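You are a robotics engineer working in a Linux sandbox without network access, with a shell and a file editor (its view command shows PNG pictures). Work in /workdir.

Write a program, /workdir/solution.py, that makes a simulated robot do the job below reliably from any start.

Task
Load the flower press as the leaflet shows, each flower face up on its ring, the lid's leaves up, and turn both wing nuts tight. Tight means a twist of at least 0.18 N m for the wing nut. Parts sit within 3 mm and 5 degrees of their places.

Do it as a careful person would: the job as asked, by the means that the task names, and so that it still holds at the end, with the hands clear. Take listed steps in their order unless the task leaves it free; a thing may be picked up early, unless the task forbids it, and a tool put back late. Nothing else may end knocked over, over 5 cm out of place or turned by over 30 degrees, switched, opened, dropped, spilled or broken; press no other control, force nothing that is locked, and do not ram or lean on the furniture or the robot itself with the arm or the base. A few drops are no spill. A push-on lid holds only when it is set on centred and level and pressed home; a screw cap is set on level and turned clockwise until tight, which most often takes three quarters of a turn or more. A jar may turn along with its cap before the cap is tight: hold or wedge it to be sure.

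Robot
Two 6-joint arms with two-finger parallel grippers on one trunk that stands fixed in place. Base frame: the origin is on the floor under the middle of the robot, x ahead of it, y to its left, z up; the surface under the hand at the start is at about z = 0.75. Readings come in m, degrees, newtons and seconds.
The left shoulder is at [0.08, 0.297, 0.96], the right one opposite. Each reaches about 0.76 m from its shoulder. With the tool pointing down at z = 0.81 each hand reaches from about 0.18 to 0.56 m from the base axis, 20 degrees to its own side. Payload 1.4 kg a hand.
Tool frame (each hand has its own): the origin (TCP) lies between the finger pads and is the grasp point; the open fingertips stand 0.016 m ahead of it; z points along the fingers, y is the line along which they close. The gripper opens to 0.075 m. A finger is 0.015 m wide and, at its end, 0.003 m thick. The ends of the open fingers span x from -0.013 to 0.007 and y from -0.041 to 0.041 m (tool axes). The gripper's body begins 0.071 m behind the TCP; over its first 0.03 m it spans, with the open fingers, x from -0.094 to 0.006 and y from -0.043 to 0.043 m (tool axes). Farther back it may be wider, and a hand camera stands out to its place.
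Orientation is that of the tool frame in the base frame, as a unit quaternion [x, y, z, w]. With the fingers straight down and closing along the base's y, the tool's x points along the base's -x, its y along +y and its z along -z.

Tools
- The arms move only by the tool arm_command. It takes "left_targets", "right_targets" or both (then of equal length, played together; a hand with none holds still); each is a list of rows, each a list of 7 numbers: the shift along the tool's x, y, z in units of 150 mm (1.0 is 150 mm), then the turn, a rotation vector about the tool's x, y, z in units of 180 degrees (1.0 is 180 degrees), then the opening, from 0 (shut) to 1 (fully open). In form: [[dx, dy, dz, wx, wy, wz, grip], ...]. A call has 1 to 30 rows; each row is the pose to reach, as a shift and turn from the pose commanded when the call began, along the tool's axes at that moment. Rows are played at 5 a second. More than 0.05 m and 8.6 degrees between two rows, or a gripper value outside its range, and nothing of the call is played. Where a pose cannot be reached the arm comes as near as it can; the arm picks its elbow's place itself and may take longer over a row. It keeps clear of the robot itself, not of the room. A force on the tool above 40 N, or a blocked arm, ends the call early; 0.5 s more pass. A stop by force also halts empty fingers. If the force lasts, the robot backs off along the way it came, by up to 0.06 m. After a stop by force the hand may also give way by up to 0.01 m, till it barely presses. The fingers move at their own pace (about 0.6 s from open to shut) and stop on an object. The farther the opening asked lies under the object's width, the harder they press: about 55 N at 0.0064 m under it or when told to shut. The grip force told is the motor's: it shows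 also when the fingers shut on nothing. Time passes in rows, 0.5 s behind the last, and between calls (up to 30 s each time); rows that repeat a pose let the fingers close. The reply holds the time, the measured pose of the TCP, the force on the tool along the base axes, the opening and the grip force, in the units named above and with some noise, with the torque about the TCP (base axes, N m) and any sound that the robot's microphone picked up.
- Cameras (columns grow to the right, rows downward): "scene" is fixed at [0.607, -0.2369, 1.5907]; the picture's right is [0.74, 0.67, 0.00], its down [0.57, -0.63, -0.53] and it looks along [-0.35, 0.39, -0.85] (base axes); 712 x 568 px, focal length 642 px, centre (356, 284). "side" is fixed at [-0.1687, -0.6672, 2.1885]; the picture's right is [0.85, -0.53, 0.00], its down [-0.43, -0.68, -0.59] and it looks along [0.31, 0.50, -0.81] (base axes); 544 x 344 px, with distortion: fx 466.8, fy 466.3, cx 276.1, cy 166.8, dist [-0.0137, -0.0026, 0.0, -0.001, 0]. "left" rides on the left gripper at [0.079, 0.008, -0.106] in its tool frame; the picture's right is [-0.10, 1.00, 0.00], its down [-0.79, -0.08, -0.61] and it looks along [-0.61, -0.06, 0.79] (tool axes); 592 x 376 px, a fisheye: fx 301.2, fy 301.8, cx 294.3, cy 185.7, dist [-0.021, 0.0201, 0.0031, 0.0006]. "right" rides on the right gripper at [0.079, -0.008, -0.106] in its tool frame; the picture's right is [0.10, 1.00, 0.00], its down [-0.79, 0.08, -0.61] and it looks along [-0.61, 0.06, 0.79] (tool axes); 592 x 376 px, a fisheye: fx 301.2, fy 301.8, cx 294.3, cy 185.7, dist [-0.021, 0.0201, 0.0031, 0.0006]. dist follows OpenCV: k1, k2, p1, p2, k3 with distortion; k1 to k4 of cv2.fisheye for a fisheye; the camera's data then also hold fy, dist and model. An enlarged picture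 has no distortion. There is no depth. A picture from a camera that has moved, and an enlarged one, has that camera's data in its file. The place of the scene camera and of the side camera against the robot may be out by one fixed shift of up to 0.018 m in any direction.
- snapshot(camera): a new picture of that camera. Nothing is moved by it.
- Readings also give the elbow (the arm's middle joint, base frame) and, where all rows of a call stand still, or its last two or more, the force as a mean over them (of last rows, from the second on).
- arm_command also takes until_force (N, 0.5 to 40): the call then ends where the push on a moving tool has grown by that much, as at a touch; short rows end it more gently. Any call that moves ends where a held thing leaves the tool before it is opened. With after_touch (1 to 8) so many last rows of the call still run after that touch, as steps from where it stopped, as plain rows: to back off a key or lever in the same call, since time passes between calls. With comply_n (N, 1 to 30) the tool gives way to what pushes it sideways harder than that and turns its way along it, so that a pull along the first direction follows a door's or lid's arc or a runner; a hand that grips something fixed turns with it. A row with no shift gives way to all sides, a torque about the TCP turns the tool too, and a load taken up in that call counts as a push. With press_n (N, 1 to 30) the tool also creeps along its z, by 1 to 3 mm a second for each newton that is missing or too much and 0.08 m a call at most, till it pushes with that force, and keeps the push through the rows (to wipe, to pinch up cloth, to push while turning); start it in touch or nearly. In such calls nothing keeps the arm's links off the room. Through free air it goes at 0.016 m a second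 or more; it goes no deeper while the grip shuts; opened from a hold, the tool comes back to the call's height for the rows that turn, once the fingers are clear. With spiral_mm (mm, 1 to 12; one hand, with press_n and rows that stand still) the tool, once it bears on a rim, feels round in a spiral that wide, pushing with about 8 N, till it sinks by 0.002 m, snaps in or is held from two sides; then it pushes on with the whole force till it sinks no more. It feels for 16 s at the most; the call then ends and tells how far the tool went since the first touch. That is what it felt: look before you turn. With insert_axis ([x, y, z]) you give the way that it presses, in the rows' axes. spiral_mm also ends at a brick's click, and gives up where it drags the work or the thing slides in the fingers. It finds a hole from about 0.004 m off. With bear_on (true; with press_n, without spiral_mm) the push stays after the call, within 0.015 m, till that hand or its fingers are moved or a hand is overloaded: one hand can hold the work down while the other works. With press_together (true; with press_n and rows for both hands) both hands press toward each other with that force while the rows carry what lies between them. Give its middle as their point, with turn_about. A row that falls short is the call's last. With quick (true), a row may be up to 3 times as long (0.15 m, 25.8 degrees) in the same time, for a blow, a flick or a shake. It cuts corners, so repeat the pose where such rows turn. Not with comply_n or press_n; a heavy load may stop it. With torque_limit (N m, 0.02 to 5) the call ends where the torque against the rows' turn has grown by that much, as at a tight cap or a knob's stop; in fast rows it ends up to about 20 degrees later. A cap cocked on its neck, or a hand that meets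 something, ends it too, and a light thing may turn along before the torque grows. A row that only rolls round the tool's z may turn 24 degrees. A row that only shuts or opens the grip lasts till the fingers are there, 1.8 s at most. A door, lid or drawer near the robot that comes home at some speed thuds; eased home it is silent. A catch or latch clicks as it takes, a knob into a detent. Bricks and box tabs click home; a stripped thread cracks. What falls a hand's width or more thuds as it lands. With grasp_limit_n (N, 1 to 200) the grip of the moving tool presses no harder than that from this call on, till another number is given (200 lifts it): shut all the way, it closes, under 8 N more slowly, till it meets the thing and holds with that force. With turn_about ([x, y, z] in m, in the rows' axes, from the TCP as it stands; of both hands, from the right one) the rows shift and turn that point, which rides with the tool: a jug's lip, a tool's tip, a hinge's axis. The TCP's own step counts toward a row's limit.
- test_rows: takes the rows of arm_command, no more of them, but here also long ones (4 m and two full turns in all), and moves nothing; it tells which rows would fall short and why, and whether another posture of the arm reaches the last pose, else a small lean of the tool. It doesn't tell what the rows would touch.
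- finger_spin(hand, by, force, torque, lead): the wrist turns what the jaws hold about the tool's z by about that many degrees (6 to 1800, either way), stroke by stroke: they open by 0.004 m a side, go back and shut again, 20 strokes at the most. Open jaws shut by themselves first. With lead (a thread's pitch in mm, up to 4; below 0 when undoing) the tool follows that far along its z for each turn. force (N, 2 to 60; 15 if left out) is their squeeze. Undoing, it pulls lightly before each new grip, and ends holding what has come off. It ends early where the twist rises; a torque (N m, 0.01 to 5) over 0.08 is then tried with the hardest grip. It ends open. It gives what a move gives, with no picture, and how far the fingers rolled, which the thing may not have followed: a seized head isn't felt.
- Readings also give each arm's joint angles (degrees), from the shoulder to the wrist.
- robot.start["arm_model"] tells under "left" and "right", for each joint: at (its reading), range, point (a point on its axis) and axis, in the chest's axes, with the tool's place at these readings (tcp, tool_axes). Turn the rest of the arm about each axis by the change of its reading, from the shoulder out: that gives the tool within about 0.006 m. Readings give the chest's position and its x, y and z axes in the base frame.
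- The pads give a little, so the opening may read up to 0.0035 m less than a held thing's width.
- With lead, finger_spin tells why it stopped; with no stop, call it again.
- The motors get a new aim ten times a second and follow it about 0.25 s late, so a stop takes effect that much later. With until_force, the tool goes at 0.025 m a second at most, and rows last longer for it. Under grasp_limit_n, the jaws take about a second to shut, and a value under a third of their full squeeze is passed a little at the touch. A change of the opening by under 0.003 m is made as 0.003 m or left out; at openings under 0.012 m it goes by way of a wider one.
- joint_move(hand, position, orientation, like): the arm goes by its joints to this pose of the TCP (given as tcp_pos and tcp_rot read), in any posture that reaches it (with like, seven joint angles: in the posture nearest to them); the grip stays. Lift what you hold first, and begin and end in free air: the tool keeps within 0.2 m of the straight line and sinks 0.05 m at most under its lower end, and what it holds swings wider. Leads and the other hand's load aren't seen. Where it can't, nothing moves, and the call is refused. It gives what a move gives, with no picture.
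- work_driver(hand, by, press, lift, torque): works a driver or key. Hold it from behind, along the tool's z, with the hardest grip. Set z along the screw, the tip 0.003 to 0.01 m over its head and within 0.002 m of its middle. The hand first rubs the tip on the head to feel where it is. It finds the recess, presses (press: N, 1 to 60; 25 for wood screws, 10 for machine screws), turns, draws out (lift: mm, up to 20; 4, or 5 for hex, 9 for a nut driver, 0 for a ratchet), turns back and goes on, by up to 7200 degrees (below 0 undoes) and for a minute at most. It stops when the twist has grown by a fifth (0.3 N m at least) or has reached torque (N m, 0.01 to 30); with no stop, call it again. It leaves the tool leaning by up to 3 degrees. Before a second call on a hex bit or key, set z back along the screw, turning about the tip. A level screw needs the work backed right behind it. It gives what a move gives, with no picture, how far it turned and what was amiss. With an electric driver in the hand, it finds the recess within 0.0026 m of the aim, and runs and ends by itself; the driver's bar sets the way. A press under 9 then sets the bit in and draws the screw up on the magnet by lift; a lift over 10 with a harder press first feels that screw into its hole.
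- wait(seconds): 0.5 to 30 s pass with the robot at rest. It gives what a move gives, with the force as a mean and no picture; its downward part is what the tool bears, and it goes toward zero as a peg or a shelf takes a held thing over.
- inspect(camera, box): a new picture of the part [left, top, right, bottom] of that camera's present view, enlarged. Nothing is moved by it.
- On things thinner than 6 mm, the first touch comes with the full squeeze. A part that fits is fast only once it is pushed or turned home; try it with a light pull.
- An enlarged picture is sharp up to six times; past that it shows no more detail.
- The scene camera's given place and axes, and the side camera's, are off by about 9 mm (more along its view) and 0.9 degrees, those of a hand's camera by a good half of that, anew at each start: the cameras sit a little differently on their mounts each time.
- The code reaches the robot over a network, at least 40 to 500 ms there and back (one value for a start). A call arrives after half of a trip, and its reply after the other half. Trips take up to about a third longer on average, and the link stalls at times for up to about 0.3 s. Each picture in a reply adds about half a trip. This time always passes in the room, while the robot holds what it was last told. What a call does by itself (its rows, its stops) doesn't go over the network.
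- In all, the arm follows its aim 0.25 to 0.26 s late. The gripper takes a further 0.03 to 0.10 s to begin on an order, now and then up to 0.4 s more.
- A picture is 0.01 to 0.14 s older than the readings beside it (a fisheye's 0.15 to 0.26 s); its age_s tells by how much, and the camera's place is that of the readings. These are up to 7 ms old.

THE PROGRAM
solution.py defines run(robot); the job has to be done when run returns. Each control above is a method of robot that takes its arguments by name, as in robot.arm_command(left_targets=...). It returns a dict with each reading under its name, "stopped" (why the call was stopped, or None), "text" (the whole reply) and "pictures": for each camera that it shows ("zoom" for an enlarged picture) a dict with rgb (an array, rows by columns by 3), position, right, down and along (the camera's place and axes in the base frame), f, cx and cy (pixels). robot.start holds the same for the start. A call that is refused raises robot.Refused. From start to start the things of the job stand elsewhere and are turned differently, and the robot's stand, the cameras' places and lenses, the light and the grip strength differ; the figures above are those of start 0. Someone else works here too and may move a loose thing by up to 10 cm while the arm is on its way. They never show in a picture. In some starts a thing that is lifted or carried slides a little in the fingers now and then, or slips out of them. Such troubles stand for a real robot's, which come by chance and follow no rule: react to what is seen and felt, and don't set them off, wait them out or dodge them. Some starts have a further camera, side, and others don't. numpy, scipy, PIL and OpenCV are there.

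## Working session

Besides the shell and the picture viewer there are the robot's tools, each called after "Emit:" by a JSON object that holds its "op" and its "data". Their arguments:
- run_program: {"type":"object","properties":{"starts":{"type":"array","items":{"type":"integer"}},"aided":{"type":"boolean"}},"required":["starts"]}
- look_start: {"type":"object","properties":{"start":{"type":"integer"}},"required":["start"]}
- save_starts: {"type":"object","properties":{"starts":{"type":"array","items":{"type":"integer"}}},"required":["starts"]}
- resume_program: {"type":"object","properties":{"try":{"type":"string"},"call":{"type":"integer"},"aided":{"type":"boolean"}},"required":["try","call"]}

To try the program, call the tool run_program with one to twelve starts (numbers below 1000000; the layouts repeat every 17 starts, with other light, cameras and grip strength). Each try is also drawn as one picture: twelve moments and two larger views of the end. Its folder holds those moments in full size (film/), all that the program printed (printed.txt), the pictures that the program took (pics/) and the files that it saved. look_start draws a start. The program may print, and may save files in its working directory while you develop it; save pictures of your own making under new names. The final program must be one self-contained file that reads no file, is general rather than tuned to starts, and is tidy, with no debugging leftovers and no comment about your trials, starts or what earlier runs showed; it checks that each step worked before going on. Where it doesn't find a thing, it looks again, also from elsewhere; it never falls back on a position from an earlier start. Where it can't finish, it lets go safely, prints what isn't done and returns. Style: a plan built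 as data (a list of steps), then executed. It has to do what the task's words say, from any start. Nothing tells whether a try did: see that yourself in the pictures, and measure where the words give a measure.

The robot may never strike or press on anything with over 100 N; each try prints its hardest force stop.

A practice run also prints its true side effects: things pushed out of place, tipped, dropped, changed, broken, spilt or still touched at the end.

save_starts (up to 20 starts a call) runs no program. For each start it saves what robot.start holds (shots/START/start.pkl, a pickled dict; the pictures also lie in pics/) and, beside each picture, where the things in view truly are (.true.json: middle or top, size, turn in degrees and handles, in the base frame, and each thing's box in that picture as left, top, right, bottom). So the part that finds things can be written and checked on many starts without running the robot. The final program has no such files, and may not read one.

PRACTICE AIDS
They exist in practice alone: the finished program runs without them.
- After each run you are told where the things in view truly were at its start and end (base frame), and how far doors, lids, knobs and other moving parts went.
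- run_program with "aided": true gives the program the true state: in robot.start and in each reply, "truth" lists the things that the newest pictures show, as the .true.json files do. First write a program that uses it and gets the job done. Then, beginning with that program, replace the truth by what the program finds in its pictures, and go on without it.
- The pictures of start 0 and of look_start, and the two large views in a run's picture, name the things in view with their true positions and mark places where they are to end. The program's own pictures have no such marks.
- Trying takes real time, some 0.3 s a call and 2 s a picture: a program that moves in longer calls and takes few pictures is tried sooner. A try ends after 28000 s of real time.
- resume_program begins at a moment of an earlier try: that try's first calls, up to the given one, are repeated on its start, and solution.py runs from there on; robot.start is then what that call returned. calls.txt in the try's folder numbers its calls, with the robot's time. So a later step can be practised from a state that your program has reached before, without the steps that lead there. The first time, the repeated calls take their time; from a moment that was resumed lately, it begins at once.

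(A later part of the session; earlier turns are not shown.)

```bash
cd /workdir && sed -n 135,200p src/b_edges.py; cat src/g_sight.py
```

```text
        return np.median(self.colour[self.board_mask()][::7], 0)

    def flattened(self, plane, half_x, half_y, cell):
        """The picture laid on a plane: places in it, colours against the board's, and cover."""
        places = vec(*np.meshgrid(np.arange(-half_x, half_x, cell),
                                  np.arange(-half_y, half_y, cell), indexing="ij"), 0)
        points = apply(plane, places)
        pixels = self.pixel(points)
        colours = self.sample(self.colour, pixels) - self.board_colour
        return places, colours, self.sees(pixels) & (points[..., 2] > 0.02)

    def rosette(self, plane, colour, half_x, half_y, cell):
        """The place on a plane of a ring of petals of this colour, if there is one."""
        places, colours, covered = self.flattened(plane, half_x, half_y, cell)
        unlike = {name: norm((colours[..., 1:] - hue) / [0.45, 0.55]) for name, hue in HUES.items()}
        petal = covered & (unlike[colour] < 1) & (unlike[colour] <= np.min([*unlike.values()], 0))
        size = int(0.021 / cell)
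        radius = cell * np.hypot(*np.mgrid[-size:size + 1, -size:size + 1])

        def share(inner, outer):
            ring = np.float32((radius >= inner) & (radius < outer))
            count, cover = (cv2.filter2D(np.float32(image), -1, ring, borderType=0)
                            for image in (petal, covered))
            return count / np.maximum(cover, 0.4 * ring.sum())

        score = share(0.005, 0.0145) - share(0.0145, 0.02) - 0.3 * share(0, 0.0045)
        if score.max() < 0.35:
            return None
        peak = places[np.unravel_index(score.argmax(), score.shape)]
        return places[(score > score.max() - 0.03) & (norm(places - peak) < 0.004)].mean(0)

    def lettered(self, plane):
        """Whether the strip along a plane's x is more streaked in its middle than at its ends."""
        places, colours, covered = self.flattened(plane, 0.09, 0.0035, 0.3 * MM)
        light, outward = colours[..., 0].mean(1), abs(places[:, 0, 0])
        streaks = abs(light - ndimage.gaussian_filter1d(light, 8))
        middle, ends = covered.all(1) & (outward < 0.045), covered.all(1) & (outward > 0.055)
        if min(middle.sum(), ends.sum()) < 80:
            raise Setback("the side of the base is not in view")
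        return streaks[middle].mean() > 0.008 + 1.4 * streaks[ends].mean()

    def project(self, T, edges):
        """The edge points of a model at T: their places in the camera, pixels and normals."""
        points = apply(T, edges[:, :3])
        pixels = self.pixel(points)
        ahead = self.pixel(points + 1e-4 * edges[:, 3:6] @ T[:3, :3].T)
        return points, pixels, unit(ahead - pixels)[:, ::-1] * [1, -1]

    def edge_maps(self, zoom):
        """For each of twelve directions, how clear an edge runs across it, in a shrunken picture."""
        xx, xy, yy = slopes(cv2.resize(self.colour, None, fx=zoom, fy=zoom,
                                       interpolation=cv2.INTER_AREA))
        angles = np.arange(12)[:, None, None] * np.pi / 6
        across = np.sqrt(abs(xx + yy + (xx - yy) * np.cos(angles) + 2 * xy * np.sin(angles)) / 2)
        clear = np.maximum(across - 1.5 * np.roll(across, 6, 0) - 0.008, 0)
        clear = np.float32(clear / (clear + 0.025))
        hidden = cv2.resize(self.hidden, None, fx=zoom, fy=zoom, interpolation=cv2.INTER_AREA)
        return np.where(hidden > 0, np.float32(0.2), clear)

    def search(self, model, guesses, cell, reach):
        """Slides the model at each guess over the picture: the best scores, and the poses there."""
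        depth = guesses[:, 2, 3].mean()
        zoom, reach = depth / (cell * self.f), int(reach / cell)
        rim = 2 * reach + 1
        maps = np.pad(self.edge_maps(zoom), [(0, 0), (rim, rim), (rim, rim)], constant_values=0.1)
        windows = np.lib.stride_tricks.sliding_window_view(maps, (rim, rim), (1, 2))
    def relative(self, arm, thing, x):
        """The thing's pose in the camera, for values x of the arm's and the thing's slots."""
        return inv(arm.true_pose(x[..., :-6]) @ arm.mount) @ nudged(thing.origin, x[..., -6:])

    def doubt(self, arm, thing):
        """The covariance of the thing's pose against this arm's camera, in the thing's frame."""
        slot = np.r_[arm.slot, thing.slot]
        believed = self.relative(arm, thing, self.belief.x[slot])
        return self.belief.covariance(
            slot, lambda x: untwist(inv(believed) @ self.relative(arm, thing, x)))

    def fit(self, arm, picture, thing, guess=None, offsets=NEARBY):
        """Fits a thing where it is believed to be, or from a guess of its pose in the camera."""
        guess = inv(arm.camera) @ thing.pose if guess is None else guess
        spread = 2 * self.doubt(arm, thing) + spread_of(*[1 * MM] * 3, 0.3, 0.3, 1)
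        return max((Fit(picture, thing.edges, guess @ shift(*offset), spread, REACHES)
                    for offset in offsets), key=lambda fit: fit.match + fit.marked)

    def absorb(self, arm, thing, fit, gate=40):
        noise = np.linalg.inv(fit.information / 1.5 ** 2 + spread_of(*[1] * 3, *[1e-3] * 3))
        noise += spread_of(*[0.2 * MM] * 3, *[0.1] * 3)
        return self.belief.update(
            np.r_[arm.slot, thing.slot],
            lambda x: untwist(inv(fit.pose) @ self.relative(arm, thing, x)), noise, gate)

    def board_guess(self, arm, picture):
        """Lays the board's outline round its blue, however far off the arm may still be."""
        blue = picture.board_mask()
        if not blue.any():
            return None
        outline = np.zeros(blue.shape, np.uint8)
        cv2.polylines(outline, [cv2.convexHull(cv2.findNonZero(np.uint8(blue)))], True, 1, 3)
        usable = ndimage.binary_erosion(picture.hidden == 0, iterations=6)
        pixels = np.argwhere((outline > 0) & blue & usable)[:, ::-1]
        if len(pixels) < 200:
            return None
        rays = picture.ray(pixels[::len(pixels) // 150])
        slot = np.r_[arm.slot, self.board.slot]
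        mean = self.belief.x[slot]
        root = np.linalg.cholesky(self.belief.P[np.ix_(slot, slot)] + 1e-12 * np.eye(len(slot)))

        def misses(u, scale):
            camera = inv(self.relative(arm, self.board, mean + root @ u))
            outside = (abs(on_level(camera, rays, 0)[:, :2]) - self.board.size[:2] / 2).max(1)
            return np.r_[np.sign(outside) * np.sqrt(np.log1p((outside / scale) ** 2)), u]

        u = np.zeros(len(slot))
        for scale in (0.03, 0.01, 0.004):
            u = least_squares(misses, u, max_nfev=20, args=[scale]).x
        return self.relative(arm, self.board, mean + root @ u)

    def oriented(self, arm):
        """Whether this arm knows where the board is."""
        return np.diag(self.doubt(arm, self.board))[:3].max() < 0.006 ** 2

    def see_board(self, arm, picture):
        guess = None if self.oriented(arm) else self.board_guess(arm, picture)
        if guess is not None or self.oriented(arm):
            fit = self.fit(arm, picture, self.board, guess)
            if fit.match > 0.5 and fit.seen > 0.15:
                self.absorb(arm, self.board, fit)

    def level(self, height):
        return self.board.pose @ shift(z=height - BOARD_TOP)

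    def floor_under(self, points, without=None, rim=0.0):
        """The height of what a loose thing at each point would lie on, were that wider by a rim."""
        local = apply(inv(self.board.pose), points)[..., :2]
        floor = np.full(local.shape[:-1], TABLE)
        for top, size in ((0 * UP, self.board.size), Board.STAND, Board.REST):
            floor[(abs(local - top[:2]) < size[:2] / 2 + rim).all(-1)] = BOARD_TOP + top[2]
        for plate in self.plates:
            if plate.known and plate is not without:
                inside = abs(apply(inv(plate.pose), points)) < plate.size / 2 + rim
                top = np.maximum(floor, plate.pose[2, 3] + plate.rise)
                floor = np.where(inside[..., :2].all(-1), top, floor)
        return floor

    def plate_guesses(self, arm, picture, plate):
        """Level poses at which a patch of the plate's colour has the plate's size and shape."""
        cell, level = 3 * MM, self.level(BOARD_TOP + 0.018 + plate.rise)
        places, colours, covered = picture.flattened(inv(arm.camera) @ level, 0.25, 0.45, cell)
        like = np.exp(-0.5 * norm((colours - plate.colour) / [0.35, 0.11, 0.11]) ** 2) * covered
        offsets = cell * vec(*np.mgrid[-36:37, -36:37], 0)
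        found = []
        for yaw in range(-90, 90, 5):
            outside = (abs(offsets @ rz(yaw)) - plate.size / 2)[..., :2].max(-1)
            inside, border = outside < -cell, (outside > cell) & (outside < 4 * cell)
            score = cv2.filter2D(like, -1, inside / inside.sum() - border / border.sum(),
                                 borderType=cv2.BORDER_CONSTANT)
            peaks = (score > 0.2) & (score == ndimage.maximum_filter(score, 15))
            found += [(value, place, yaw) for value, place in zip(score[peaks], places[peaks])]
        guesses = []
        for _, place, yaw in sorted(found, key=lambda item: -item[0]):
            T = level @ pose(rz(yaw), place)
            if all(norm(gap(T, other)[:3]) > 0.03 for other in guesses):
                T[2, 3] = self.floor_under(T[:3, 3]) + plate.height
                if plate.last_seen is not None and T[:3, 0] @ plate.last_seen[:3, 0] < 0:
                    T = T @ pose(rz(180))
                guesses.append(T)
        return guesses[:3]

    def see_plate(self, arm, picture, plate):
        """Confirms a plate where it is believed to be, and learns from it."""
        fit = self.fit(arm, picture, plate)
        return fit.good and self.absorb(arm, plate, fit)

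    def spot_plate(self, arm, picture, plate):
        """Looks for a plate anywhere in the picture."""
        for guess in self.plate_guesses(arm, picture, plate):
            if all(norm(gap(guess, other.pose)[:2]) > 0.02
                   for other in self.plates if other.known and other is not plate):
                plate.put(guess, FLAT)
                fit = self.fit(arm, picture, plate, offsets=[*NEARBY, (-0.012, 0), (0.012, 0)])
                if fit.good and self.absorb(arm, plate, fit):
                    return True
        plate.origin = None
        return False

    def spot_flower(self, arm, picture, flower):
        """Looks for a flower anywhere in the picture."""
        to_camera = inv(arm.camera)
        level = self.level(PEG_TOP)
        place = picture.rosette(to_camera @ level, flower.colour, 0.23, 0.39, 2 * MM)
        flower.origin = None
        if place is not None:
            point = apply(level, place)
            floor = self.floor_under(point)
            on_peg = floor == STAND_TOP and norm(place[:2] - Board.PEGS[:, :2]).min() < 0.012
            height = (PEG_TOP if on_peg else floor) + flower.height
            flower.put(pose(level[:3, :3] @ rz(90),
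                            on_level(arm.camera, apply(to_camera, point), height)), FLAT)
            if not self.see_flower(arm, picture, flower):
                flower.origin = None
        return flower.known

    def see_flower(self, arm, picture, flower):
        """Confirms a flower within 0.012 m of where it is believed to be."""
        face = inv(arm.camera) @ flower.pose @ shift(z=-PETALS)
        place = picture.rosette(face, flower.colour, 0.034, 0.034, 0.4 * MM)
        if place is None or norm(place) > 0.012:
            return False
        seen = unit(apply(face, place))

        def miss(x):
            return unit(apply(self.relative(arm, flower, x), -PETALS * UP))[..., :2] - seen[:2]

        flower.put(flower.pose, FLAT)
        return self.belief.update(np.r_[arm.slot, flower.slot], miss, spread_of(0.002, 0.002))

    def nut_leads(self, arm, picture):
        """Places in a wide picture where sharp edges run all ways and nothing known lies."""
        to_camera, level = inv(arm.camera), self.level(BOARD_TOP + 0.002)
        for thing in self.things:
            for middle, size in thing.blocks()[thing is self.board:] if thing.known else []:
                corners = middle + (size + 0.006) * grid(*[(-0.5, 0.5)] * 3).T
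                picture.hide(apply(to_camera @ thing.pose, corners), rim=2)
        places, colours, covered = picture.flattened(to_camera @ level, 0.225, 0.42, MM)
        covered = ndimage.binary_erosion(covered & (places[..., 0] < 0.205), iterations=3)
        xx, xy, yy = slopes(colours)
        weight = covered * np.clip(np.sqrt(xx + yy) / 0.05 - 0.4, 0, 1) / (xx + yy + 1e-9)
        xx, xy, yy = (cv2.GaussianBlur(np.float32(weight * part), (0, 0), 9) for part in (xx, xy, yy))
        score = xx + yy - np.hypot(xx - yy, 2 * xy)
        peaks = (score > 0.3) & (score == ndimage.maximum_filter(score, 41))
        return list(zip(score[peaks], apply(level, places[peaks])))

    def match_nut(self, picture, nut, groups, reach):
        """The best fit from groups of guesses in the camera, and its score."""
        fits = []
        for guesses, count in groups:
            scores, poses = picture.search(nut.edges, guesses, 0.6 * MM, reach)
            fits += [Fit(picture, nut.edges, guess, spread_of(*[0.003] * 3, *[8] * 3), NUT_REACHES, 0)
                     for guess in poses[np.argsort(-scores)[:count]]]
        scores = [picture.search(nut.edges, fit.pose[None], 0.3 * MM, 0.4 * MM)[0][0]
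                  if fit.seen > 0.4 else 0 for fit in fits]
        return fits[np.argmax(scores)], max(scores)

    def spot_nut(self, arm, nut, point, least):
        """Looks closely for a nut in any attitude near the point. Returns the score of the best."""
        picture, floor = arm.picture(point, 0.04), self.floor_under(point)
        yaws, tilts, rolls = grid(range(0, 360, 10), (90, 120, 140, 160), range(-30, 31, 15))
        attitudes = ((rz(np.arange(0, 360, 6)) @ rx(Nut.LYING), 2), (rz(np.arange(0, 180, 6)), 3),
                     (rz(yaws) @ ry(rolls) @ rx(tilts), 6))
        groups = [(inv(arm.camera) @ nut.resting(R, point, floor), count) for R, count in attitudes]
        fit, score = self.match_nut(picture, nut, groups, 0.018)
        if GLIMPSED < score < CERTAIN + 0.04:
            again = self.match_nut(picture, nut, [(nut.variants(fit.pose, 24), 6)], 0.006)
            fit, score = max((fit, score), again, key=lambda found: found[1])
        T = arm.camera @ fit.pose
        middle = apply(T, Nut.MIDDLE)
        if any(norm(middle - other.middle) < 0.012
               for other in self.nuts if other.known and other is not nut):
            return 0
        if score > least:
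            standing = lean_of(T) < STANDING
            R = (upright(T) if standing else T)[:3, :3]
            sight = np.arange(-0.015, 0.015, 0.2 * MM)[:, None] * unit(middle - arm.camera[:3, 3])
            poses = pose(R, middle + sight - R @ Nut.MIDDLE)
            rims = apply(poses, nut.rims[:, :3])
            afloat = (rims[..., 2] > self.floor_under(rims, rim=-2.5 * MM)).all(1)
            if afloat[0] and not afloat.all():
                nut.put(poses[afloat.argmin()], SEATED if standing else LEANING)
            else:
                nut.put(T, ANY_WAY)
            self.absorb(arm, nut, fit, np.inf)
        return score

    def see_nut(self, arm, picture, nut):
        """Confirms a nut where it is believed to be, and learns from it."""
        guesses = inv(arm.camera) @ pose(rz(np.array([-6, 0, 6])) @ nut.pose[:3, :3], nut.pose[:3, 3])
        fit, score = self.match_nut(picture, nut, [(guesses, 3)], 0.012)
        nut.loosen(PUSHED)
        return score > CONFIRMED and self.absorb(arm, nut, fit, 80)

    def follow_leads(self, nut, count):
        """Looks closely at the likeliest leads until the nut is found."""
        for _ in range(count):
            settled = self.blanks + [other.middle for other in self.nuts if other.known]
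            self.leads = [(score, point) for score, point in self.leads
                          if all(norm((point - place)[:2]) > 0.02 for place in settled)]
            if nut.known or not self.leads:
                return
            point = max(self.leads, key=lambda lead: lead[0])[1]
            arm = self.nearer(point)
            self.blanks.append(point)
            least = LIKELY
            for along in (-UP, unit(vec(0.4, -0.3 * arm.sign, -1))):
                with contextlib.suppress(Setback):
                    self.view(arm, point, 0.19, along=along)
                    score = self.spot_nut(arm, nut, point, least)
                    least = max(least, score)
                    if not GLIMPSED < score < CERTAIN:
                        break

    def scan(self, arm):
        """Takes a wide picture, and learns from all that lies open in it."""
        picture = arm.picture()
        if arm.mount is arm.told_mount:
            arm.find_mount(picture)
        self.see_board(arm, picture)
        if self.oriented(arm):
            for plate in self.plates:
                if plate.known:
                    fit = self.fit(arm, picture, plate)
                    if not (fit.good and self.absorb(arm, plate, fit)) and fit.seen > 0.6:
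                        plate.lose()
                if not plate.known and not plate.loaded:
                    self.spot_plate(arm, picture, plate)
            for flower in self.flowers:
                if not flower.known and not flower.loaded:
                    self.spot_flower(arm, picture, flower)
            self.leads += self.nut_leads(arm, picture)

    def survey(self, arm):
        """Finds the board from its end on this arm's side, then looks along it."""
        for across, along, heading in ((0, 0.28, -75), (0, 0.36, -75), (0, 0.22, -40),
                                       (-0.05, 0.3, 0), (0, 0.42, -90)):
            self.view(arm, apply(self.board.pose, (across, along * arm.sign, 0)), 0.34,
                      heading * arm.sign)
            self.scan(arm)
            if self.oriented(arm):
                break
        else:
            raise Setback(f"the {arm.side} hand does not find the board")
        for along, heading in ((0.22, 15), (0.03, -70)):
            self.view(arm, apply(self.board.pose, (0, along * arm.sign, 0)), 0.3, heading * arm.sign)
            self.scan(arm)

    def locate(self, thing):
        """Searches for a thing whose place is not known, beginning where it was last seen."""
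        if thing.known:
            return
        places = apply(self.board.pose, grid((-0.11, 0.11), (-0.26, -0.09, 0.09, 0.26), [0]).T)
        if thing.last_seen is not None:
            last = vec(*apply(thing.last_seen, thing.blocks()[0][0])[:2], BOARD_TOP)
            places = np.vstack([last, places[np.argsort(norm(places - last))]])
            self.leads, self.blanks = [(1, last)], []
        for heading in (-50, 30):
            for place in places:
                if isinstance(thing, Nut):
                    self.follow_leads(thing, 3)
                if thing.known:
                    return
                arm = self.nearer(place)
                with contextlib.suppress(Setback):
                    self.view(arm, place, 0.25, heading * arm.sign)
                    self.scan(arm)
        if not thing.known:
            raise Setback(f"the {thing.name} is nowhere to be seen")
```

```bash
cd /workdir && cat src/h_hands.py src/i_steps.py src/l_plan.py
```

```text
    def confirm(self, arm, *things):
        """Checks the things, and the hand's load, in one picture taken from where the hand is."""
        picture = arm.picture(things[0].middle, things[0].size[0] * 0.6 + 0.02)
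        if arm.held and not isinstance(arm.held, Nut):
            self.see_load(arm, picture)
        arm.hide_load(picture)
        for thing in things:
            see = {Flower: self.see_flower, Nut: self.see_nut}.get(type(thing), self.see_plate)
            if not see(arm, picture, thing):
                thing.lose()
                raise Setback(f"the {thing.name} is not where it was")

    def see_load(self, arm, picture=None, turned=12):
        """Finds how the load sits in the fingers."""
        thing, guess = arm.held, inv(arm.mount) @ arm.hold
        if picture is None:
            picture = arm.picture(apply(arm.pose, arm.hold[:3, 3]), thing.size[0] * 0.6 + 0.012)
        if isinstance(thing, Flower):
            place = picture.rosette(guess @ shift(z=-PETALS), thing.colour, 0.034, 0.034, 0.4 * MM)
            found = None if place is None else guess @ pose(p=place)
        elif isinstance(thing, Nut):
            fit, score = self.match_nut(picture, thing, [(thing.variants(guess, turned), 4)], 0.008)
            found = fit.pose if score > CONFIRMED else None
        else:
            fit = Fit(picture, thing.edges, guess, spread_of(0.004, 0.002, 0.003, 3, 4, 1),
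                      (24, 18, *REACHES))
            found = fit.pose if fit.good else None
        if found is None:
            raise Setback(f"the {thing.name} does not sit well in the fingers")
        arm.hold = arm.mount @ found

    def take(self, arm, thing, target, force, width, touch=False):
        """Picks a thing up with the tool at the target, which follows where the thing is seen."""
        self.park(self.other(arm))
        arm.back_off()
        arm.opening, before = min(FULL_OPENING, width + 0.014), thing.pose
        self.travel(arm, shift(z=HOVER) @ target)
        self.confirm(arm, thing)
        moved = gap(before, thing.pose) * [1, 1, 0, 0, 0, 1]
        target = nudged(pose(p=before[:3, 3]), moved) @ pose(p=-before[:3, 3]) @ target
        arm.settle(shift(z=0.008) @ target, 1.5 * MM, 3 * MM)
        if touch:
            arm.slide(shift(z=-0.003) @ target, 0.003)
        else:
            arm.settle(target, 2 * MM, MM)
        opening = arm.opening
        if gap(target, arm.pose)[2] < 0.004:
            arm.grip(0, force)
        if not thing.fits(arm.width):
            arm.grip(opening)
            arm.slide(shift(z=HOVER) @ arm.pose)
            thing.lose()
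            raise Setback(f"the fingers have missed the {thing.name}")
        arm.held, arm.hold, arm.held_width = thing, inv(arm.pose) @ thing.pose, arm.width
        arm.hold[1, 3] -= apply(arm.hold, thing.blocks()[0][0])[1]
        thing.lose()
        arm.slide(shift(z=0.015) @ arm.pose)

    def release(self, arm, spread=FLAT, gap_a_side=0.006):
        """Opens the fingers round the load, and lifts them clear of it."""
        thing, arm.held = arm.held, None
        thing.put(arm.pose @ arm.hold, spread)
        arm.grip(min(FULL_OPENING, arm.width + 2 * gap_a_side))
        arm.slide(shift(z=HOVER + 0.01) @ arm.pose)

    def space(self, thing, poses):
        """How far the thing at each pose would be from the other things and the board's edge."""
        points = apply(poses, thing.points())
        room = (self.board.size / 2 - abs(apply(inv(self.board.pose), points)))[..., :2].min(-1) + 0.02
        for other in self.things:
            for middle, size in other.blocks()[other is self.board:] if other.known else []:
                if other is not thing and not other.loaded:
                    outside = abs(apply(inv(other.pose), points) - middle) - size / 2
                    room = np.minimum(room, outside[..., :2].max(-1))
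        return room.min(-1)

    def places(self, spacing):
        return apply(self.board.pose, grid(np.arange(-0.15, 0.151, spacing),
                                           np.arange(-0.22, 0.151, spacing), [0]).T)

    def set_down(self, arm):
        """Lays the load on a free part of the board, as near as may be."""
        thing, now = arm.held, arm.pose @ arm.hold
        places = self.places(0.015)
        lying = not isinstance(thing, Nut)
        poses = np.concatenate([
            pose(rz(yaw + yaw_of(now)) if lying else rz(yaw) @ now[:3, :3], places)
            for yaw in (0, -45, 45, 90, -90)])
        tools = poses @ inv(arm.hold)
        lowest = np.minimum(apply(poses[0], thing.points())[:, 2].min() - thing.FEET,
                            apply(tools[0], hand_points(arm.width))[:, 2].min())
        poses = shift(z=BOARD_TOP - lowest) @ poses
        tools, room = poses @ inv(arm.hold), self.space(thing, poses)
        cost = norm(gap(now, poses) * [5, 5, 0, 0, 0, 0.005]) + 100 * np.maximum(0, 0.035 - room)
        best, _ = self.choose(arm, [tools, shift(z=HOVER) @ tools], cost, opening=arm.width + 0.012)
        if best is not None:
            self.travel(arm, shift(z=0.012) @ tools[best])
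            arm.slide(tools[best], 0.004)
        self.release(arm)
        thing.lose()


def fingertips(width):
    return grid((-0.006, 0.006), (-width / 2, width / 2), [FINGERTIP]).T


def sunk(tools, width, height, touch):
    """The tool poses moved until both fingertips reach this height, or one if they touch there."""
    tips = apply(tools, fingertips(width))[..., 2]
    tips = np.minimum(tips[:, :2], tips[:, 2:])
    return shift(z=height - (tips.min(1) if touch else tips.max(1))) @ tools


# ------------------------------------------------------------------------------ loading the press

def plate_grips(room, plate):
    """Tool poses that take a plate across its width, their costs, and whether they touch down."""
    headings, tilts, rolls, offsets = grid((0, 180), range(-20, 41, 10), (-8, -4, 0, 4, 8),
                                           (-0.03, -0.015, 0, 0.015))
    tools = plate.pose @ hand(vec(offsets * np.cos(np.radians(headings)), 0, 0), headings, tilts, rolls)
    cost = (tilts / 30) ** 2 + abs(rolls) / 4 + ((offsets + 0.008) / 0.025) ** 2
    height = plate.pose[2, 3] - min(plate.size[2] + 0.5 * MM, 0.01)
    floor = room.floor_under(plate.middle, plate)
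    if floor < REST_TOP - MM and height < floor + MM:
        return sunk(tools, plate.size[1], floor, True), cost + abs(rolls), True
    return sunk(tools, plate.size[1], height, False), cost, False


def look_round(room):
    for arm in room.arms:
        room.survey(arm)
    for thing in room.things:
        room.locate(thing)
    room.right.nut, room.left.nut = sorted(room.nuts, key=lambda nut: nut.middle[1])


def site_cost(poses):
    return (((poses[..., 0, 3] - 0.34) / 0.05) ** 2 + (poses[..., 1, 3] / 0.04) ** 2
            + (wrap(yaw_of(poses) - 90, 180) / 15) ** 2)


def site_press(room):
    """Sets the press crosswise before the robot, where each hand reaches over one stud."""
    base = room.base
    room.locate(base)
    places = room.places(0.01) + UP * base.height
    sites = np.concatenate([pose(rz(yaw), places) for yaw in (-100, -90, -80)])
    sites = np.concatenate([[base.pose], sites[site_cost(sites) < 8]])
    cost = site_cost(sites) + (np.maximum(0, 0.04 - room.space(base, sites)) / 0.012) ** 2
    if cost[0] < cost.min() + 1.5:
        return
    tools, cost, site = *plate_grips(room, base)[:2], sites[cost.argmin()]
    options = []
    for arm, there in itertools.product(room.arms, (site, site @ pose(rz(180)))):
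        placed = there @ inv(base.pose) @ tools
        best, total = room.choose(arm, [tools, shift(z=HOVER) @ tools, placed, shift(z=HOVER) @ placed],
                                  cost, without=[base, *room.arms], opening=0.07)
        options.append((total, arm, best, there))
    _, arm, best, site = min(options, key=lambda option: option[0])
    if best is None:
        raise Setback("neither hand can take the base")
    room.take(arm, base, tools[best], FIRM, base.size[1])
    room.travel(arm, shift(z=0.015) @ site @ inv(arm.hold))
    room.see_load(arm)
    arm.settle(shift(z=0.003) @ site @ inv(arm.hold), 2 * MM)
    arm.slide(shift(z=-0.001) @ site @ inv(arm.hold), 0.003)
    room.release(arm)
    base.put(pose(rz(yaw_of(base.pose)), vec(*base.pose[:2, 3], site[2, 3])), FLAT)
    room.confirm(arm, base)


def find_front(room):
    """Turns the base's frame so that its lettered side, the leaflet's front, lies toward -y."""
    base, arm = room.base, room.right
    room.locate(base)
    near = -1 if base.pose[0, 1] > 0 else 1
    side = pose(rx(90), base.size * [0, near / 2, -0.5])
    room.view(arm, apply(base.pose, side[:3, 3]), 0.19, yaw_of(base.pose) + 90 * -near,
              unit(vec(0.7, 0, -0.7)))
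    picture = arm.picture(base.middle, 0.13)
    fit = room.fit(arm, picture, base)
    if fit.match < 0.5:
        base.lose()
        raise Setback("the base is not where it was")
    if picture.lettered(fit.pose @ side) == (near > 0):
        base.origin = base.origin @ pose(rz(180))


def thread_plate(room, plate):
    """Lowers a plate over both studs."""
    base = room.base
    room.locate(base)
    if plate.loaded:
        return
    room.locate(plate)
    covered = [flower for flower in room.flowers if flower.loaded and base.cover is room.white]
    seat = base.rise + max([flower.height for flower in covered], default=0)
    tools, cost, touch = plate_grips(room, plate)

    def over(height, flip):
        return base.pose @ pose(rz(flip), UP * (height + plate.size[2]))

    options = []
    for arm, flip in itertools.product(room.arms, (0, 180)):
        placed = over(seat, flip) @ inv(plate.pose) @ tools
        best, total = room.choose(
            arm, [tools, shift(z=HOVER) @ tools, placed, shift(z=0.045) @ placed], cost,
            without=[base, plate, room.board, *room.flowers, *room.arms], opening=0.068)
        options.append((total + abs(gap(plate.pose, over(0, flip))[5]) / 400, arm, best, flip))
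    _, arm, best, flip = min(options, key=lambda option: option[0])
    if best is None:
        plate.lose()
        raise Setback(f"neither hand can take the {plate.name}")
    room.take(arm, plate, tools[best], MODERATE, plate.size[1], touch)
    room.see_load(arm)
    for _ in range(4):
        beside = shift(np.array([-0.07, 0.07])) @ over(STUD_HEIGHT + 0.012, flip) @ inv(arm.hold)
        ease = np.minimum(arm.slack(beside) / 10, room.clearance(arm, beside) / 0.008)
        room.travel(arm, beside[np.argmax(np.minimum(ease, 1))])
        room.confirm(arm, base)
        arm.settle(over(STUD_HEIGHT + 0.01, flip) @ inv(arm.hold), 3 * MM, 4 * MM)
        arm.settle(over(STUD_HEIGHT + 0.003, flip) @ inv(arm.hold), 0.7 * MM)
        pressed = over(STUD_HEIGHT - 0.009, flip) @ inv(arm.hold)
        arm.slide(pressed, 0.003)
        if gap(pressed, arm.pose)[2] > 0.004:
            arm.stir(pressed, 2.5 * MM)
        base.loosen(PUSHED)
        room.see_load(arm)
        holes = apply(inv(base.pose) @ arm.pose @ arm.hold, vec([-STUD, STUD], 0, -plate.size[2]))
        if holes[:, 2].max() < STUD_HEIGHT - 0.0033:
            break
        arm.slide(shift(z=0.022) @ arm.pose)
    else:
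        raise Setback(f"the {plate.name} does not go over the studs")
    arm.slide(shift(z=seat + MM - holes[:, 2].mean()) @ arm.pose, 0.006)
    room.release(arm)
    base.add_plate(plate, seat)
    for flower in covered:
        flower.origin = None
    room.confirm(arm, base)


def ring_of(room, flower):
    """Where along the base the flower's ring lies."""
    return RING * (room.flowers.index(flower) - 1)


def off_ring(room, flower):
    return norm(apply(inv(room.base.pose), flower.middle)[:2] - [ring_of(room, flower), 0])


def lay_flower(room, flower):
    """Lays a flower in the middle of its ring on the white pad."""
    base, ring, flower.loaded = room.base, ring_of(room, flower), False
    room.locate(base)
    room.locate(flower)
    attitude = rz(0 if flower.pose[:3, 0] @ base.pose[:3, 0] > 0 else 180)

    def seat(height=0.0):
        return base.pose @ pose(attitude, (ring, 0, base.rise + flower.height + height))

    for _ in range(4):
        if off_ring(room, flower) < 1.7 * MM:
            flower.loaded = True
            return
        underside = flower.pose[2, 3] - flower.height
        touch = underside - room.floor_under(flower.middle) < 0.004
        headings, tilts = grid(range(-180, 180, 15), range(-20, 41, 10))
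        tools = sunk(hand(flower.middle, headings, tilts), flower.size[1],
                     underside - 0.5 * MM * (not touch), touch)
        placed = seat(0.002) @ inv(flower.pose) @ tools
        options = []
        for arm in room.arms:
            best, total = room.choose(
                arm, [tools, shift(z=HOVER) @ tools, placed, shift(z=HOVER) @ placed],
                (tilts / 30) ** 2, -0.002, without=[flower, *room.arms], opening=0.044)
            options.append((total, arm, best))
        _, arm, best = min(options, key=lambda option: option[0])
        if best is None:
            flower.lose()
            raise Setback(f"neither hand can take the {flower.name}")
        room.take(arm, flower, tools[best], GENTLE, flower.size[1], touch)
        room.travel(arm, seat(HOVER) @ inv(arm.hold))
        room.confirm(arm, base)
        arm.settle(seat(0.0025) @ inv(arm.hold), 0.7 * MM, 1.3 * MM)
        room.release(arm, gap_a_side=0.004)
        flower.put(seat(), FLAT)
        base.filled.add(ring)
        room.confirm(arm, base, flower)
    raise Setback(f"the {flower.name} does not stay in the middle of its ring")


def check_flowers(room):
    """Looks at all the flowers once more before they are covered, and lays strayed ones again."""
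    for flower in room.flowers:
        lay_flower(room, flower)
    room.view(room.right, room.base.middle, 0.2, yaw_of(room.base.pose) % 180 - 90)
    room.confirm(room.right, room.base, *room.flowers)
    if max(off_ring(room, flower) for flower in room.flowers) > 2.2 * MM:
        raise Setback("a flower has strayed from its ring")


# -------------------------------------------------------------------------------------- the job

TRIES = 5


def clear_hands(room):
    for arm in room.arms:
        arm.back_off()
    for arm in room.arms:
        room.park(arm)


def make_plan(room):
    """The steps of the job: what each is to achieve, its function, and that function's arguments."""
    return [
        ("find all the parts", look_round),
        ("set the press within reach of both hands", site_press),
        ("find the front of the press", find_front),
        ("put on the white pad, rings up", thread_plate, room.white),
        *[(f"lay the {flower.name} on its ring", lay_flower, flower) for flower in room.flowers],
        ("check all three flowers", check_flowers),
        ("put on the green pad", thread_plate, room.green),
        ("put on the lid, leaves up", thread_plate, room.lid),
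        *[(f"stand the {arm.side} wing nut up", stand_nut, arm) for arm in room.arms],
        *[(f"screw on the {arm.side} wing nut", screw_on, arm) for arm in room.arms],
        ("turn both wing nuts tight", tighten_both),
        ("take the hands clear", clear_hands),
    ]


def let_go(room):
    """Frees both hands: they draw back from the press, and lay down what they carry."""
    for arm in room.arms:
        with contextlib.suppress(Setback, room.robot.Refused):
            arm.back_off()
    for arm in room.arms:
        with contextlib.suppress(Setback, room.robot.Refused):
            arm.slide(room.raised(arm, arm.pose, min(arm.pose[2, 3] + HOVER, 0.87)))
        for _ in range(2):
            with contextlib.suppress(Setback, room.robot.Refused):
                if arm.held:
                    room.set_down(arm)


def carry_out(room, aim, step, *arguments):
    """Tries a step until it comes off, and tells whether it has."""
    for _ in range(TRIES):
        try:
            step(room, *arguments)
            print(f"Done: {aim}.")
            return True
        except (Setback, room.robot.Refused) as trouble:
            print(f"Trouble ({aim}): {trouble}.")
            let_go(room)
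    return False


def run(robot):
    room = Room(robot)
    plan = make_plan(room)
    while plan and carry_out(room, *plan[0]):
        del plan[0]
    if plan:
        with contextlib.suppress(Setback, robot.Refused):
            clear_hands(room)
        print("Not done: " + "; ".join(aim for aim, *_ in plan) + ".")
```

```bash
cd /workdir && cat src/j_nuts.py src/k_turn.py
```

```text
# ------------------------------------------------------------------------- standing the nuts up
# A pinch is the two points of a nut that the pads meet, and how far askew it may be taken.

BY_TIPS = MM * np.array([[-17, 0, 14], [17, 0, 14]]), 9.0
BY_FACES = MM * np.array([[0, 0, 0], [0, 0, 9.2]]), 28.0
BY_SIDES = MM * np.array([[0, -6.5, 4.6], [0, 6.5, 4.6]]), 18.0
FINGER_END = MM * vec([6, 0, -6, -12.5, -19, -26], 0, [15.5, 15.5, 15.5, 7.5, 0, -8])
TILTS, STANDING_LEAN = np.linspace(-33, 53, 18), 36


def pad_depth(points):
    """How far points in the tool frame lie within the outline of the pads."""
    x, z = points[..., 0], points[..., 2]
    return np.minimum(np.minimum(5.6 * MM - x, FINGERTIP - z), 0.771 * x - 0.637 * z + 14.3 * MM)


def pinches(room, nut, pinch):
    """Tool poses that pinch a nut so: poses, the nut's width in each, costs, and floor contact."""
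    contacts, tolerance = apply(nut.pose, pinch[0]), pinch[1]
    headings, tilts, rolls, offsets = grid(range(0, 360, 5), (-31, -25, -15, 0, 15, 30, 38, 45, 51),
                                           range(-15, 16, 5), MM * np.arange(-6, 7, 2))
    tools = hand(contacts.mean(0), headings, tilts, rolls)
    askew = np.degrees(np.arccos(abs(tools[:, :3, 1] @ unit(contacts[1] - contacts[0])) - 1e-9))
    near = askew < 1.5 * tolerance
    tools, askew, rolls = tools[near], askew[near], rolls[near]
    across = apply(inv(tools) @ nut.pose, nut.rims[:, :3])[..., 1]
    widths = np.ptp(across, axis=1)
    tools = (shift(z=-0.006) @ pose(p=offsets[near, None] * unit(tools[:, :3, 0] * [1, 1, 0]))
             @ tools @ shift(y=across.min(1) + widths / 2, z=-FINGERTIP))
    lift = np.zeros(len(tools))
    for spread in (widths + 0.02, widths + 0.008, norm(contacts[1] - contacts[0])):
        for side in (-0.5, 0.5):
            ends = apply(tools @ shift(y=side * spread), FINGER_END)
            lift = np.maximum(lift, (room.floor_under(ends, rim=2 * MM) - ends[..., 2]).max(1))
    tools = shift(z=lift) @ tools
    depth = pad_depth(apply(inv(tools), contacts)).min(1)
    cost = (askew / tolerance) ** 2 + (rolls / 12) ** 2 + np.maximum(0, 1 - depth / (4 * MM)) ** 2 * 6
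    held = depth > 0.5 * MM
    return tools[held], widths[held], cost[held], lift[held] > 0


def off_rest(nuts, standing):
    """By how many degrees nuts at these poses are off standing, or off lying on their side."""
    rests = rx([0] if standing else [Nut.LYING, -Nut.LYING])[:, 2]
    return np.degrees(np.arccos(np.clip(nuts[..., 2, :3] @ rests.T, -1, 1))).min(-1)


def standing_lean(holds):
    """How near to upright the hand can bring nuts that it holds like this, just over the board."""
    return off_rest(hand(np.zeros(3), 0, TILTS)[:, None] @ holds, True).min(0)


def from_above(nuts):
    """The tool poses that hold upright nuts by their wing tips."""
    return nuts @ hand(UP * (0.007 + FINGERTIP), 90)


def pick_nut(room, nut, user):
    """Picks a nut up, if possible so that it can then be stood on its foot."""
    tools, widths, cost, touch = map(np.concatenate, zip(*[
        pinches(room, nut, pinch) for pinch in (BY_TIPS, BY_FACES, BY_SIDES)]))
    lean = standing_lean(inv(tools) @ nut.pose)
    cost = cost + np.where(lean < STANDING_LEAN, lean / 30, 8)
    for failed in nut.tried:
        cost += 6 * np.exp(-(norm(gap(failed, tools)[:, 3:]) / 25) ** 2)
    options = []
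    for arm in room.arms:
        best, total = room.choose(arm, [tools, shift(z=HOVER) @ tools], cost + (arm is not user),
                                  -0.003, tries=1500, without=[nut, *room.arms], opening=0.048)
        options.append((total, arm, best))
    _, arm, best = min(options, key=lambda option: option[0])
    if best is None:
        nut.lose()
        raise Setback(f"neither hand can take the {nut.name}")
    nut.tried.append(tools[best])
    room.take(arm, nut, tools[best], MODERATE, widths[best], touch[best])
    room.see_load(arm, turned=24)
    nut.tried.clear()
    return arm


def settings(room, arm, standing):
    """Tool poses that set the held nut on a free part of the board, and their costs."""
    attitudes = hand(np.zeros(3), 0, *grid(TILTS, (-10, -5, 0, 5, 10)))
    off = off_rest(attitudes @ arm.hold, standing) + 20 * abs(attitudes[:, 2, 1])
    attitudes = attitudes @ pose(p=-apply(arm.hold, Nut.MIDDLE))
    points = np.vstack([apply(arm.hold, arm.held.rims[:, :3]), fingertips(arm.width)])
    attitudes = shift(z=-apply(attitudes, points)[..., 2].min(1)) @ attitudes
    places = room.places(0.02)
    space = room.space(arm.held, pose(p=places))
    place, heading, attitude = np.int32(
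        grid(np.flatnonzero(space > 0.025), range(0, 360, 15), np.argsort(off)[:4]))
    tools = pose(rz(heading), places[place]) @ attitudes[attitude]
    cost = (off[attitude] / 4 + 8 * np.maximum(0, 1 - space[place] / 0.06) ** 2
            + norm(gap(arm.pose, tools) * [2, 2, 0, 0.003, 0.003, 0.003]))
    reached = arm.slack(tools) > 2
    return tools[reached], cost[reached]


def retakings(nuts, standing):
    """The two likeliest tool poses for taking each nut again, once it has come to rest."""
    places = apply(nuts, Nut.MIDDLE) * [1, 1, 0] + UP * BOARD_TOP
    if standing:
        return [from_above(pose(rz(yaw_of(nuts) + flip), places)) for flip in (0, 180)]
    wings = np.degrees(np.arctan2(nuts[:, 1, 2], nuts[:, 0, 2]))
    return [hand(places + 0.016 * UP, wings + flip, tilt) for flip, tilt in ((0, -31), (180, 50))]


def put_nut(room, arm, user):
    """Stands the held nut where the user can take it, or else lays it down more handily."""
    nut, standing = arm.held, standing_lean(arm.hold[None])[0] < STANDING_LEAN + 4
    tools, cost = settings(room, arm, standing)
    again = np.concatenate(retakings(tools @ arm.hold, standing))
    cost = np.tile(cost, 2) + 10 * np.maximum(0, 1 - user.slack(again) / 12) ** 2
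    few = np.argsort(cost)[:2500]
    tools, clear = tools[few % len(tools)], room.clearance(user, again[few], 0.05, room.arms)
    best, _ = room.choose(arm, [tools, shift(z=HOVER) @ tools],
                          cost[few] + 1000 * np.maximum(0, 0.002 - clear), -0.001, tries=1200,
                          without=room.arms, opening=0.046)
    if best is None:
        raise Setback(f"there is no place for the {nut.name}")
    room.travel(arm, shift(z=0.014) @ tools[best])
    arm.settle(shift(z=0.006) @ tools[best], 3 * MM, 1.5 * MM)
    arm.slide(shift(z=-0.5 * MM) @ tools[best], 0.003)
    room.release(arm)
    nut.lose()


def stand_nut(room, user):
    """Brings an arm's nut to stand on its foot. Returns the pose in which that arm can take it."""
    nut = user.nut
    for _ in range(5):
        room.locate(nut)
        tools = from_above(upright(nut.pose) @ pose(rz([0, 180])))
        if lean_of(nut.pose) < STANDING:
            best, _ = room.choose(user, [tools, shift(z=HOVER) @ tools], np.zeros(2),
                                  without=[nut, *room.arms], opening=0.048)
            if best is not None:
                return tools[best]
        put_nut(room, pick_nut(room, nut, user), user)
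    raise Setback(f"the {nut.name} does not come to stand")


# ------------------------------------------------------------------------- turning the nuts tight

PITCH, TIGHT = 1 * MM, 0.3
NUT_OPENING, BOSS_OPENING, WING_PLAY = 0.05, 0.0105, 10
BOSS_GRIP = UP * (4 * MM + FINGERTIP)


def end_of(room, arm):
    """Which way along the base the end on this arm's side lies."""
    return arm.sign * np.sign(room.base.pose[1, 0])


def on_stud(room, arm, height):
    return apply(room.base.pose, (STUD * end_of(room, arm), 0, height))


def steady_press(room, arm):
    """Grips the press by this arm's end, leaning away from the other stud."""
    base, end = room.base, end_of(room, arm)
    if arm.astride is base:
        return
    tilts, rolls, places = grid(range(20, 51, 5), (-5, 0, 5), (0.07, 0.078, 0.086))
    tools = base.pose @ hand(vec(end * places, 0, 0), 90 + 90 * end, tilts, rolls)
    tools = sunk(tools @ shift(z=-FINGERTIP), base.size[1], base.pose[2, 3] - 0.006, False)
    backed = tools @ shift(z=-0.05)
    cost = abs(tilts - 40) / 10 + abs(rolls) / 3 + abs(places - 0.078) / 0.01
    best, _ = room.choose(arm, [tools, backed], cost, without=[base, *room.arms], opening=0.07)
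    if best is None:
        raise Setback(f"the {arm.side} hand cannot hold the press")
    target = inv(base.pose) @ tools[best]
    arm.opening = FULL_OPENING
    room.travel(arm, backed[best])
    room.confirm(arm, base)
    arm.astride = base
    arm.slide(base.pose @ target)
    arm.settle(base.pose @ target, 1.5 * MM)
    arm.grip(0, MODERATE)
    base.loosen(PUSHED)
    if not base.fits(arm.width):
        raise Setback("the fingers have missed the press")


def swing(room, arm, point):
    """The first and the last heading of the widest clockwise turn of the tool at a point."""
    ahead = point - arm.shoulder[:3, 3]
    headings = np.degrees(np.arctan2(ahead[1], ahead[0])) + np.arange(150, -151, -5)
    tools = hand(point, headings)
    clear = room.clearance(arm, tools, NUT_OPENING, [room.base, *room.nuts], load=False) > 0
    free = clear & (arm.slack(tools) > 5)
    if free.sum() < 40:
        raise Setback(f"the {arm.side} hand has no room to turn over its stud")
    runs = ndimage.label(free)[0]
    return headings[runs == np.bincount(runs[free]).argmax()][[0, -1]]


def wind(arm, axis, tool, angle, pace):
    """Turns the tool clockwise down the thread. Returns whether it has met a tight twist."""
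    angles = np.linspace(0, angle, 1 + int(np.ceil(angle / pace)))[1:]
    screw = pose(rz(-angles), axis - UP * PITCH * angles[:, None] / 360)
    stopped = arm.follow(screw @ pose(p=-axis) @ tool, torque_limit=TIGHT, quick=pace > 8)
    return "torque" in (stopped or "")


def start_nut(room, arm):
    """Sets this arm's nut on its stud, and turns it into the thread."""
    base, nut = room.base, arm.nut
    room.take(arm, nut, stand_nut(room, arm), MODERATE, nut.size[0])
    room.see_load(arm)
    first, last = swing(room, arm, on_stud(room, arm, STUD_HEIGHT) + BOSS_GRIP) + [-5, 5]

    def over(height):
        yaw = first + yaw_of(pose(DOWN) @ arm.hold)
        return pose(rz(yaw), on_stud(room, arm, STUD_HEIGHT + height)) @ inv(arm.hold)

    room.travel(arm, over(0.022))
    steady_press(room, room.other(arm))
    for _ in range(4):
        room.confirm(arm, base)
        room.see_load(arm)
        arm.settle(over(0.003), 0.6 * MM)
        pressed = over(-0.006)
        arm.slide(pressed, 0.002)
        room.see_load(arm)
        foot = (arm.pose @ arm.hold)[:3, 3]
        if (foot - on_stud(room, arm, STUD_HEIGHT))[2] < -1.4 * MM:
            break
        arm.slide(over(0.022))
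    else:
        raise Setback(f"the {nut.name} does not go onto its stud")
    arm.held, arm.astride, nut.loaded = None, nut, True
    wind(arm, foot, pressed, first - last, 7.5)
    nut.put(upright(arm.pose @ arm.hold), ON_STUD)
    arm.grip(NUT_OPENING)
    face_nut(room, arm)
    see_on_stud(room, arm)


def see_on_stud(room, arm):
    """Confirms a nut on its stud. Returns how far it is turned back from where it was believed."""
    nut = arm.nut
    guesses = inv(arm.camera) @ nut.pose @ pose(rz(np.arange(0, 180, 8)))
    fit, score = room.match_nut(arm.picture(nut.middle, 0.04), nut, [(guesses, 3)], 0.009)
    turned = yaw_of(arm.camera @ fit.pose) - yaw_of(nut.pose)
    nut.origin = nut.origin @ pose(rz(turned))
    nut.loosen(ON_STUD * [2, 2, 0.1, 0.5, 0.5, 1])
    if score < CONFIRMED or not room.absorb(arm, nut, fit, 80):
        nut.lose()
        raise Setback(f"the {nut.name} is not seen on its stud")
    return wrap(turned, 180)


def face_nut(room, arm):
    """Swings the open hand back round its nut. Returns its aim, and the angle then left ahead."""
    point = arm.nut.pose[:3, 3] + BOSS_GRIP
    first, last = swing(room, arm, point)
    heading = first - (first - yaw_of(arm.nut.pose) + WING_PLAY) % 180
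    tool = hand(point, heading)
    if norm(gap(arm.pose, tool)[3:]) > 12:
        arm.sweep(room.leg(arm, arm.pose, tool))
    return tool, heading - last


def reach_nut(room, arm):
    """Brings the open fingers round a nut on its stud, while the other hand steadies the press."""
    nut = arm.nut
    if arm.astride is nut:
        return
    room.locate(room.base)
    if site_cost(room.base.pose) > 12:
        site_press(room)
    stud = on_stud(room, arm, STUD_HEIGHT - 0.005)
    if nut.loaded and nut.known:
        nut.put(shift(*stud[:2], nut.pose[2, 3]), ON_STUD)
    elif nut.loaded:
        nut.lose(pose(p=stud))
    room.locate(nut)
    nut.loaded = norm(nut.pose[:3, 3] - stud) < 0.01 and lean_of(nut.pose) < 10
    if not nut.loaded:
        return start_nut(room, arm)
    steady_press(room, room.other(arm))
    point = nut.pose[:3, 3] + BOSS_GRIP
    tool = hand(point, swing(room, arm, point)[0] - 50)
    room.travel(arm, shift(z=HOVER) @ tool)
    see_on_stud(room, arm)
    arm.astride, arm.opening = nut, NUT_OPENING
    arm.slide(pose(tool[:3, :3], nut.pose[:3, 3] + BOSS_GRIP))
    face_nut(room, arm)
    see_on_stud(room, arm)


def stroke(room, arm, pace):
    """Closes the fingers lightly on the nut's boss, so that they drive a wing, and turns.

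    Returns how far the nut has gone, and whether it has resisted with a tight twist.
    """
    nut = arm.nut
    tool, angle = face_nut(room, arm)
    arm.settle(tool, 2 * MM, 1.5 * MM)
    arm.grip(BOSS_OPENING, FIRM)
    if arm.width > 0.02:
        raise Setback(f"the fingers do not close round the {nut.name}")
    before = arm.pose
    resisted = wind(arm, nut.pose[:3, 3], tool, angle, pace)
    turned = (10 - gap(before, arm.pose)[5]) % 360 - 10
    nut.origin = shift(z=-PITCH * turned / 360) @ nut.origin @ pose(rz(-turned))
    arm.grip(NUT_OPENING)
    face_nut(room, arm)
    return turned - see_on_stud(room, arm), resisted


def screw_on(room, arm):
    """Puts this arm's nut on, and runs it down its stud until it is about to touch the lid."""
    reach_nut(room, arm)
    for _ in range(16):
        above = arm.nut.pose[:3, 3] - on_stud(room, arm, room.base.rise)
        if above[2] < 0.7 * PITCH or stroke(room, arm, 14)[1]:
            return
    raise Setback(f"the {arm.nut.name} does not run down its stud")


def tighten(room, arm):
    """Turns this arm's nut until it resists and goes no farther. Returns how far it has gone."""
    reach_nut(room, arm)
    total = 0
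    for _ in range(16):
        turned, resisted = stroke(room, arm, 6.5)
        total += turned
        if resisted and turned < 20:
            return total
    raise Setback(f"the {arm.nut.name} does not come tight")


def tighten_both(room):
    """Tightens the nuts in turn, until one is found tight after the other has been tightened."""
    for visit, arm in enumerate([room.right, room.left] * 4):
        if tighten(room, arm) < 20 and visit > 0:
            return
    raise Setback("the wing nuts do not stay tight")
```

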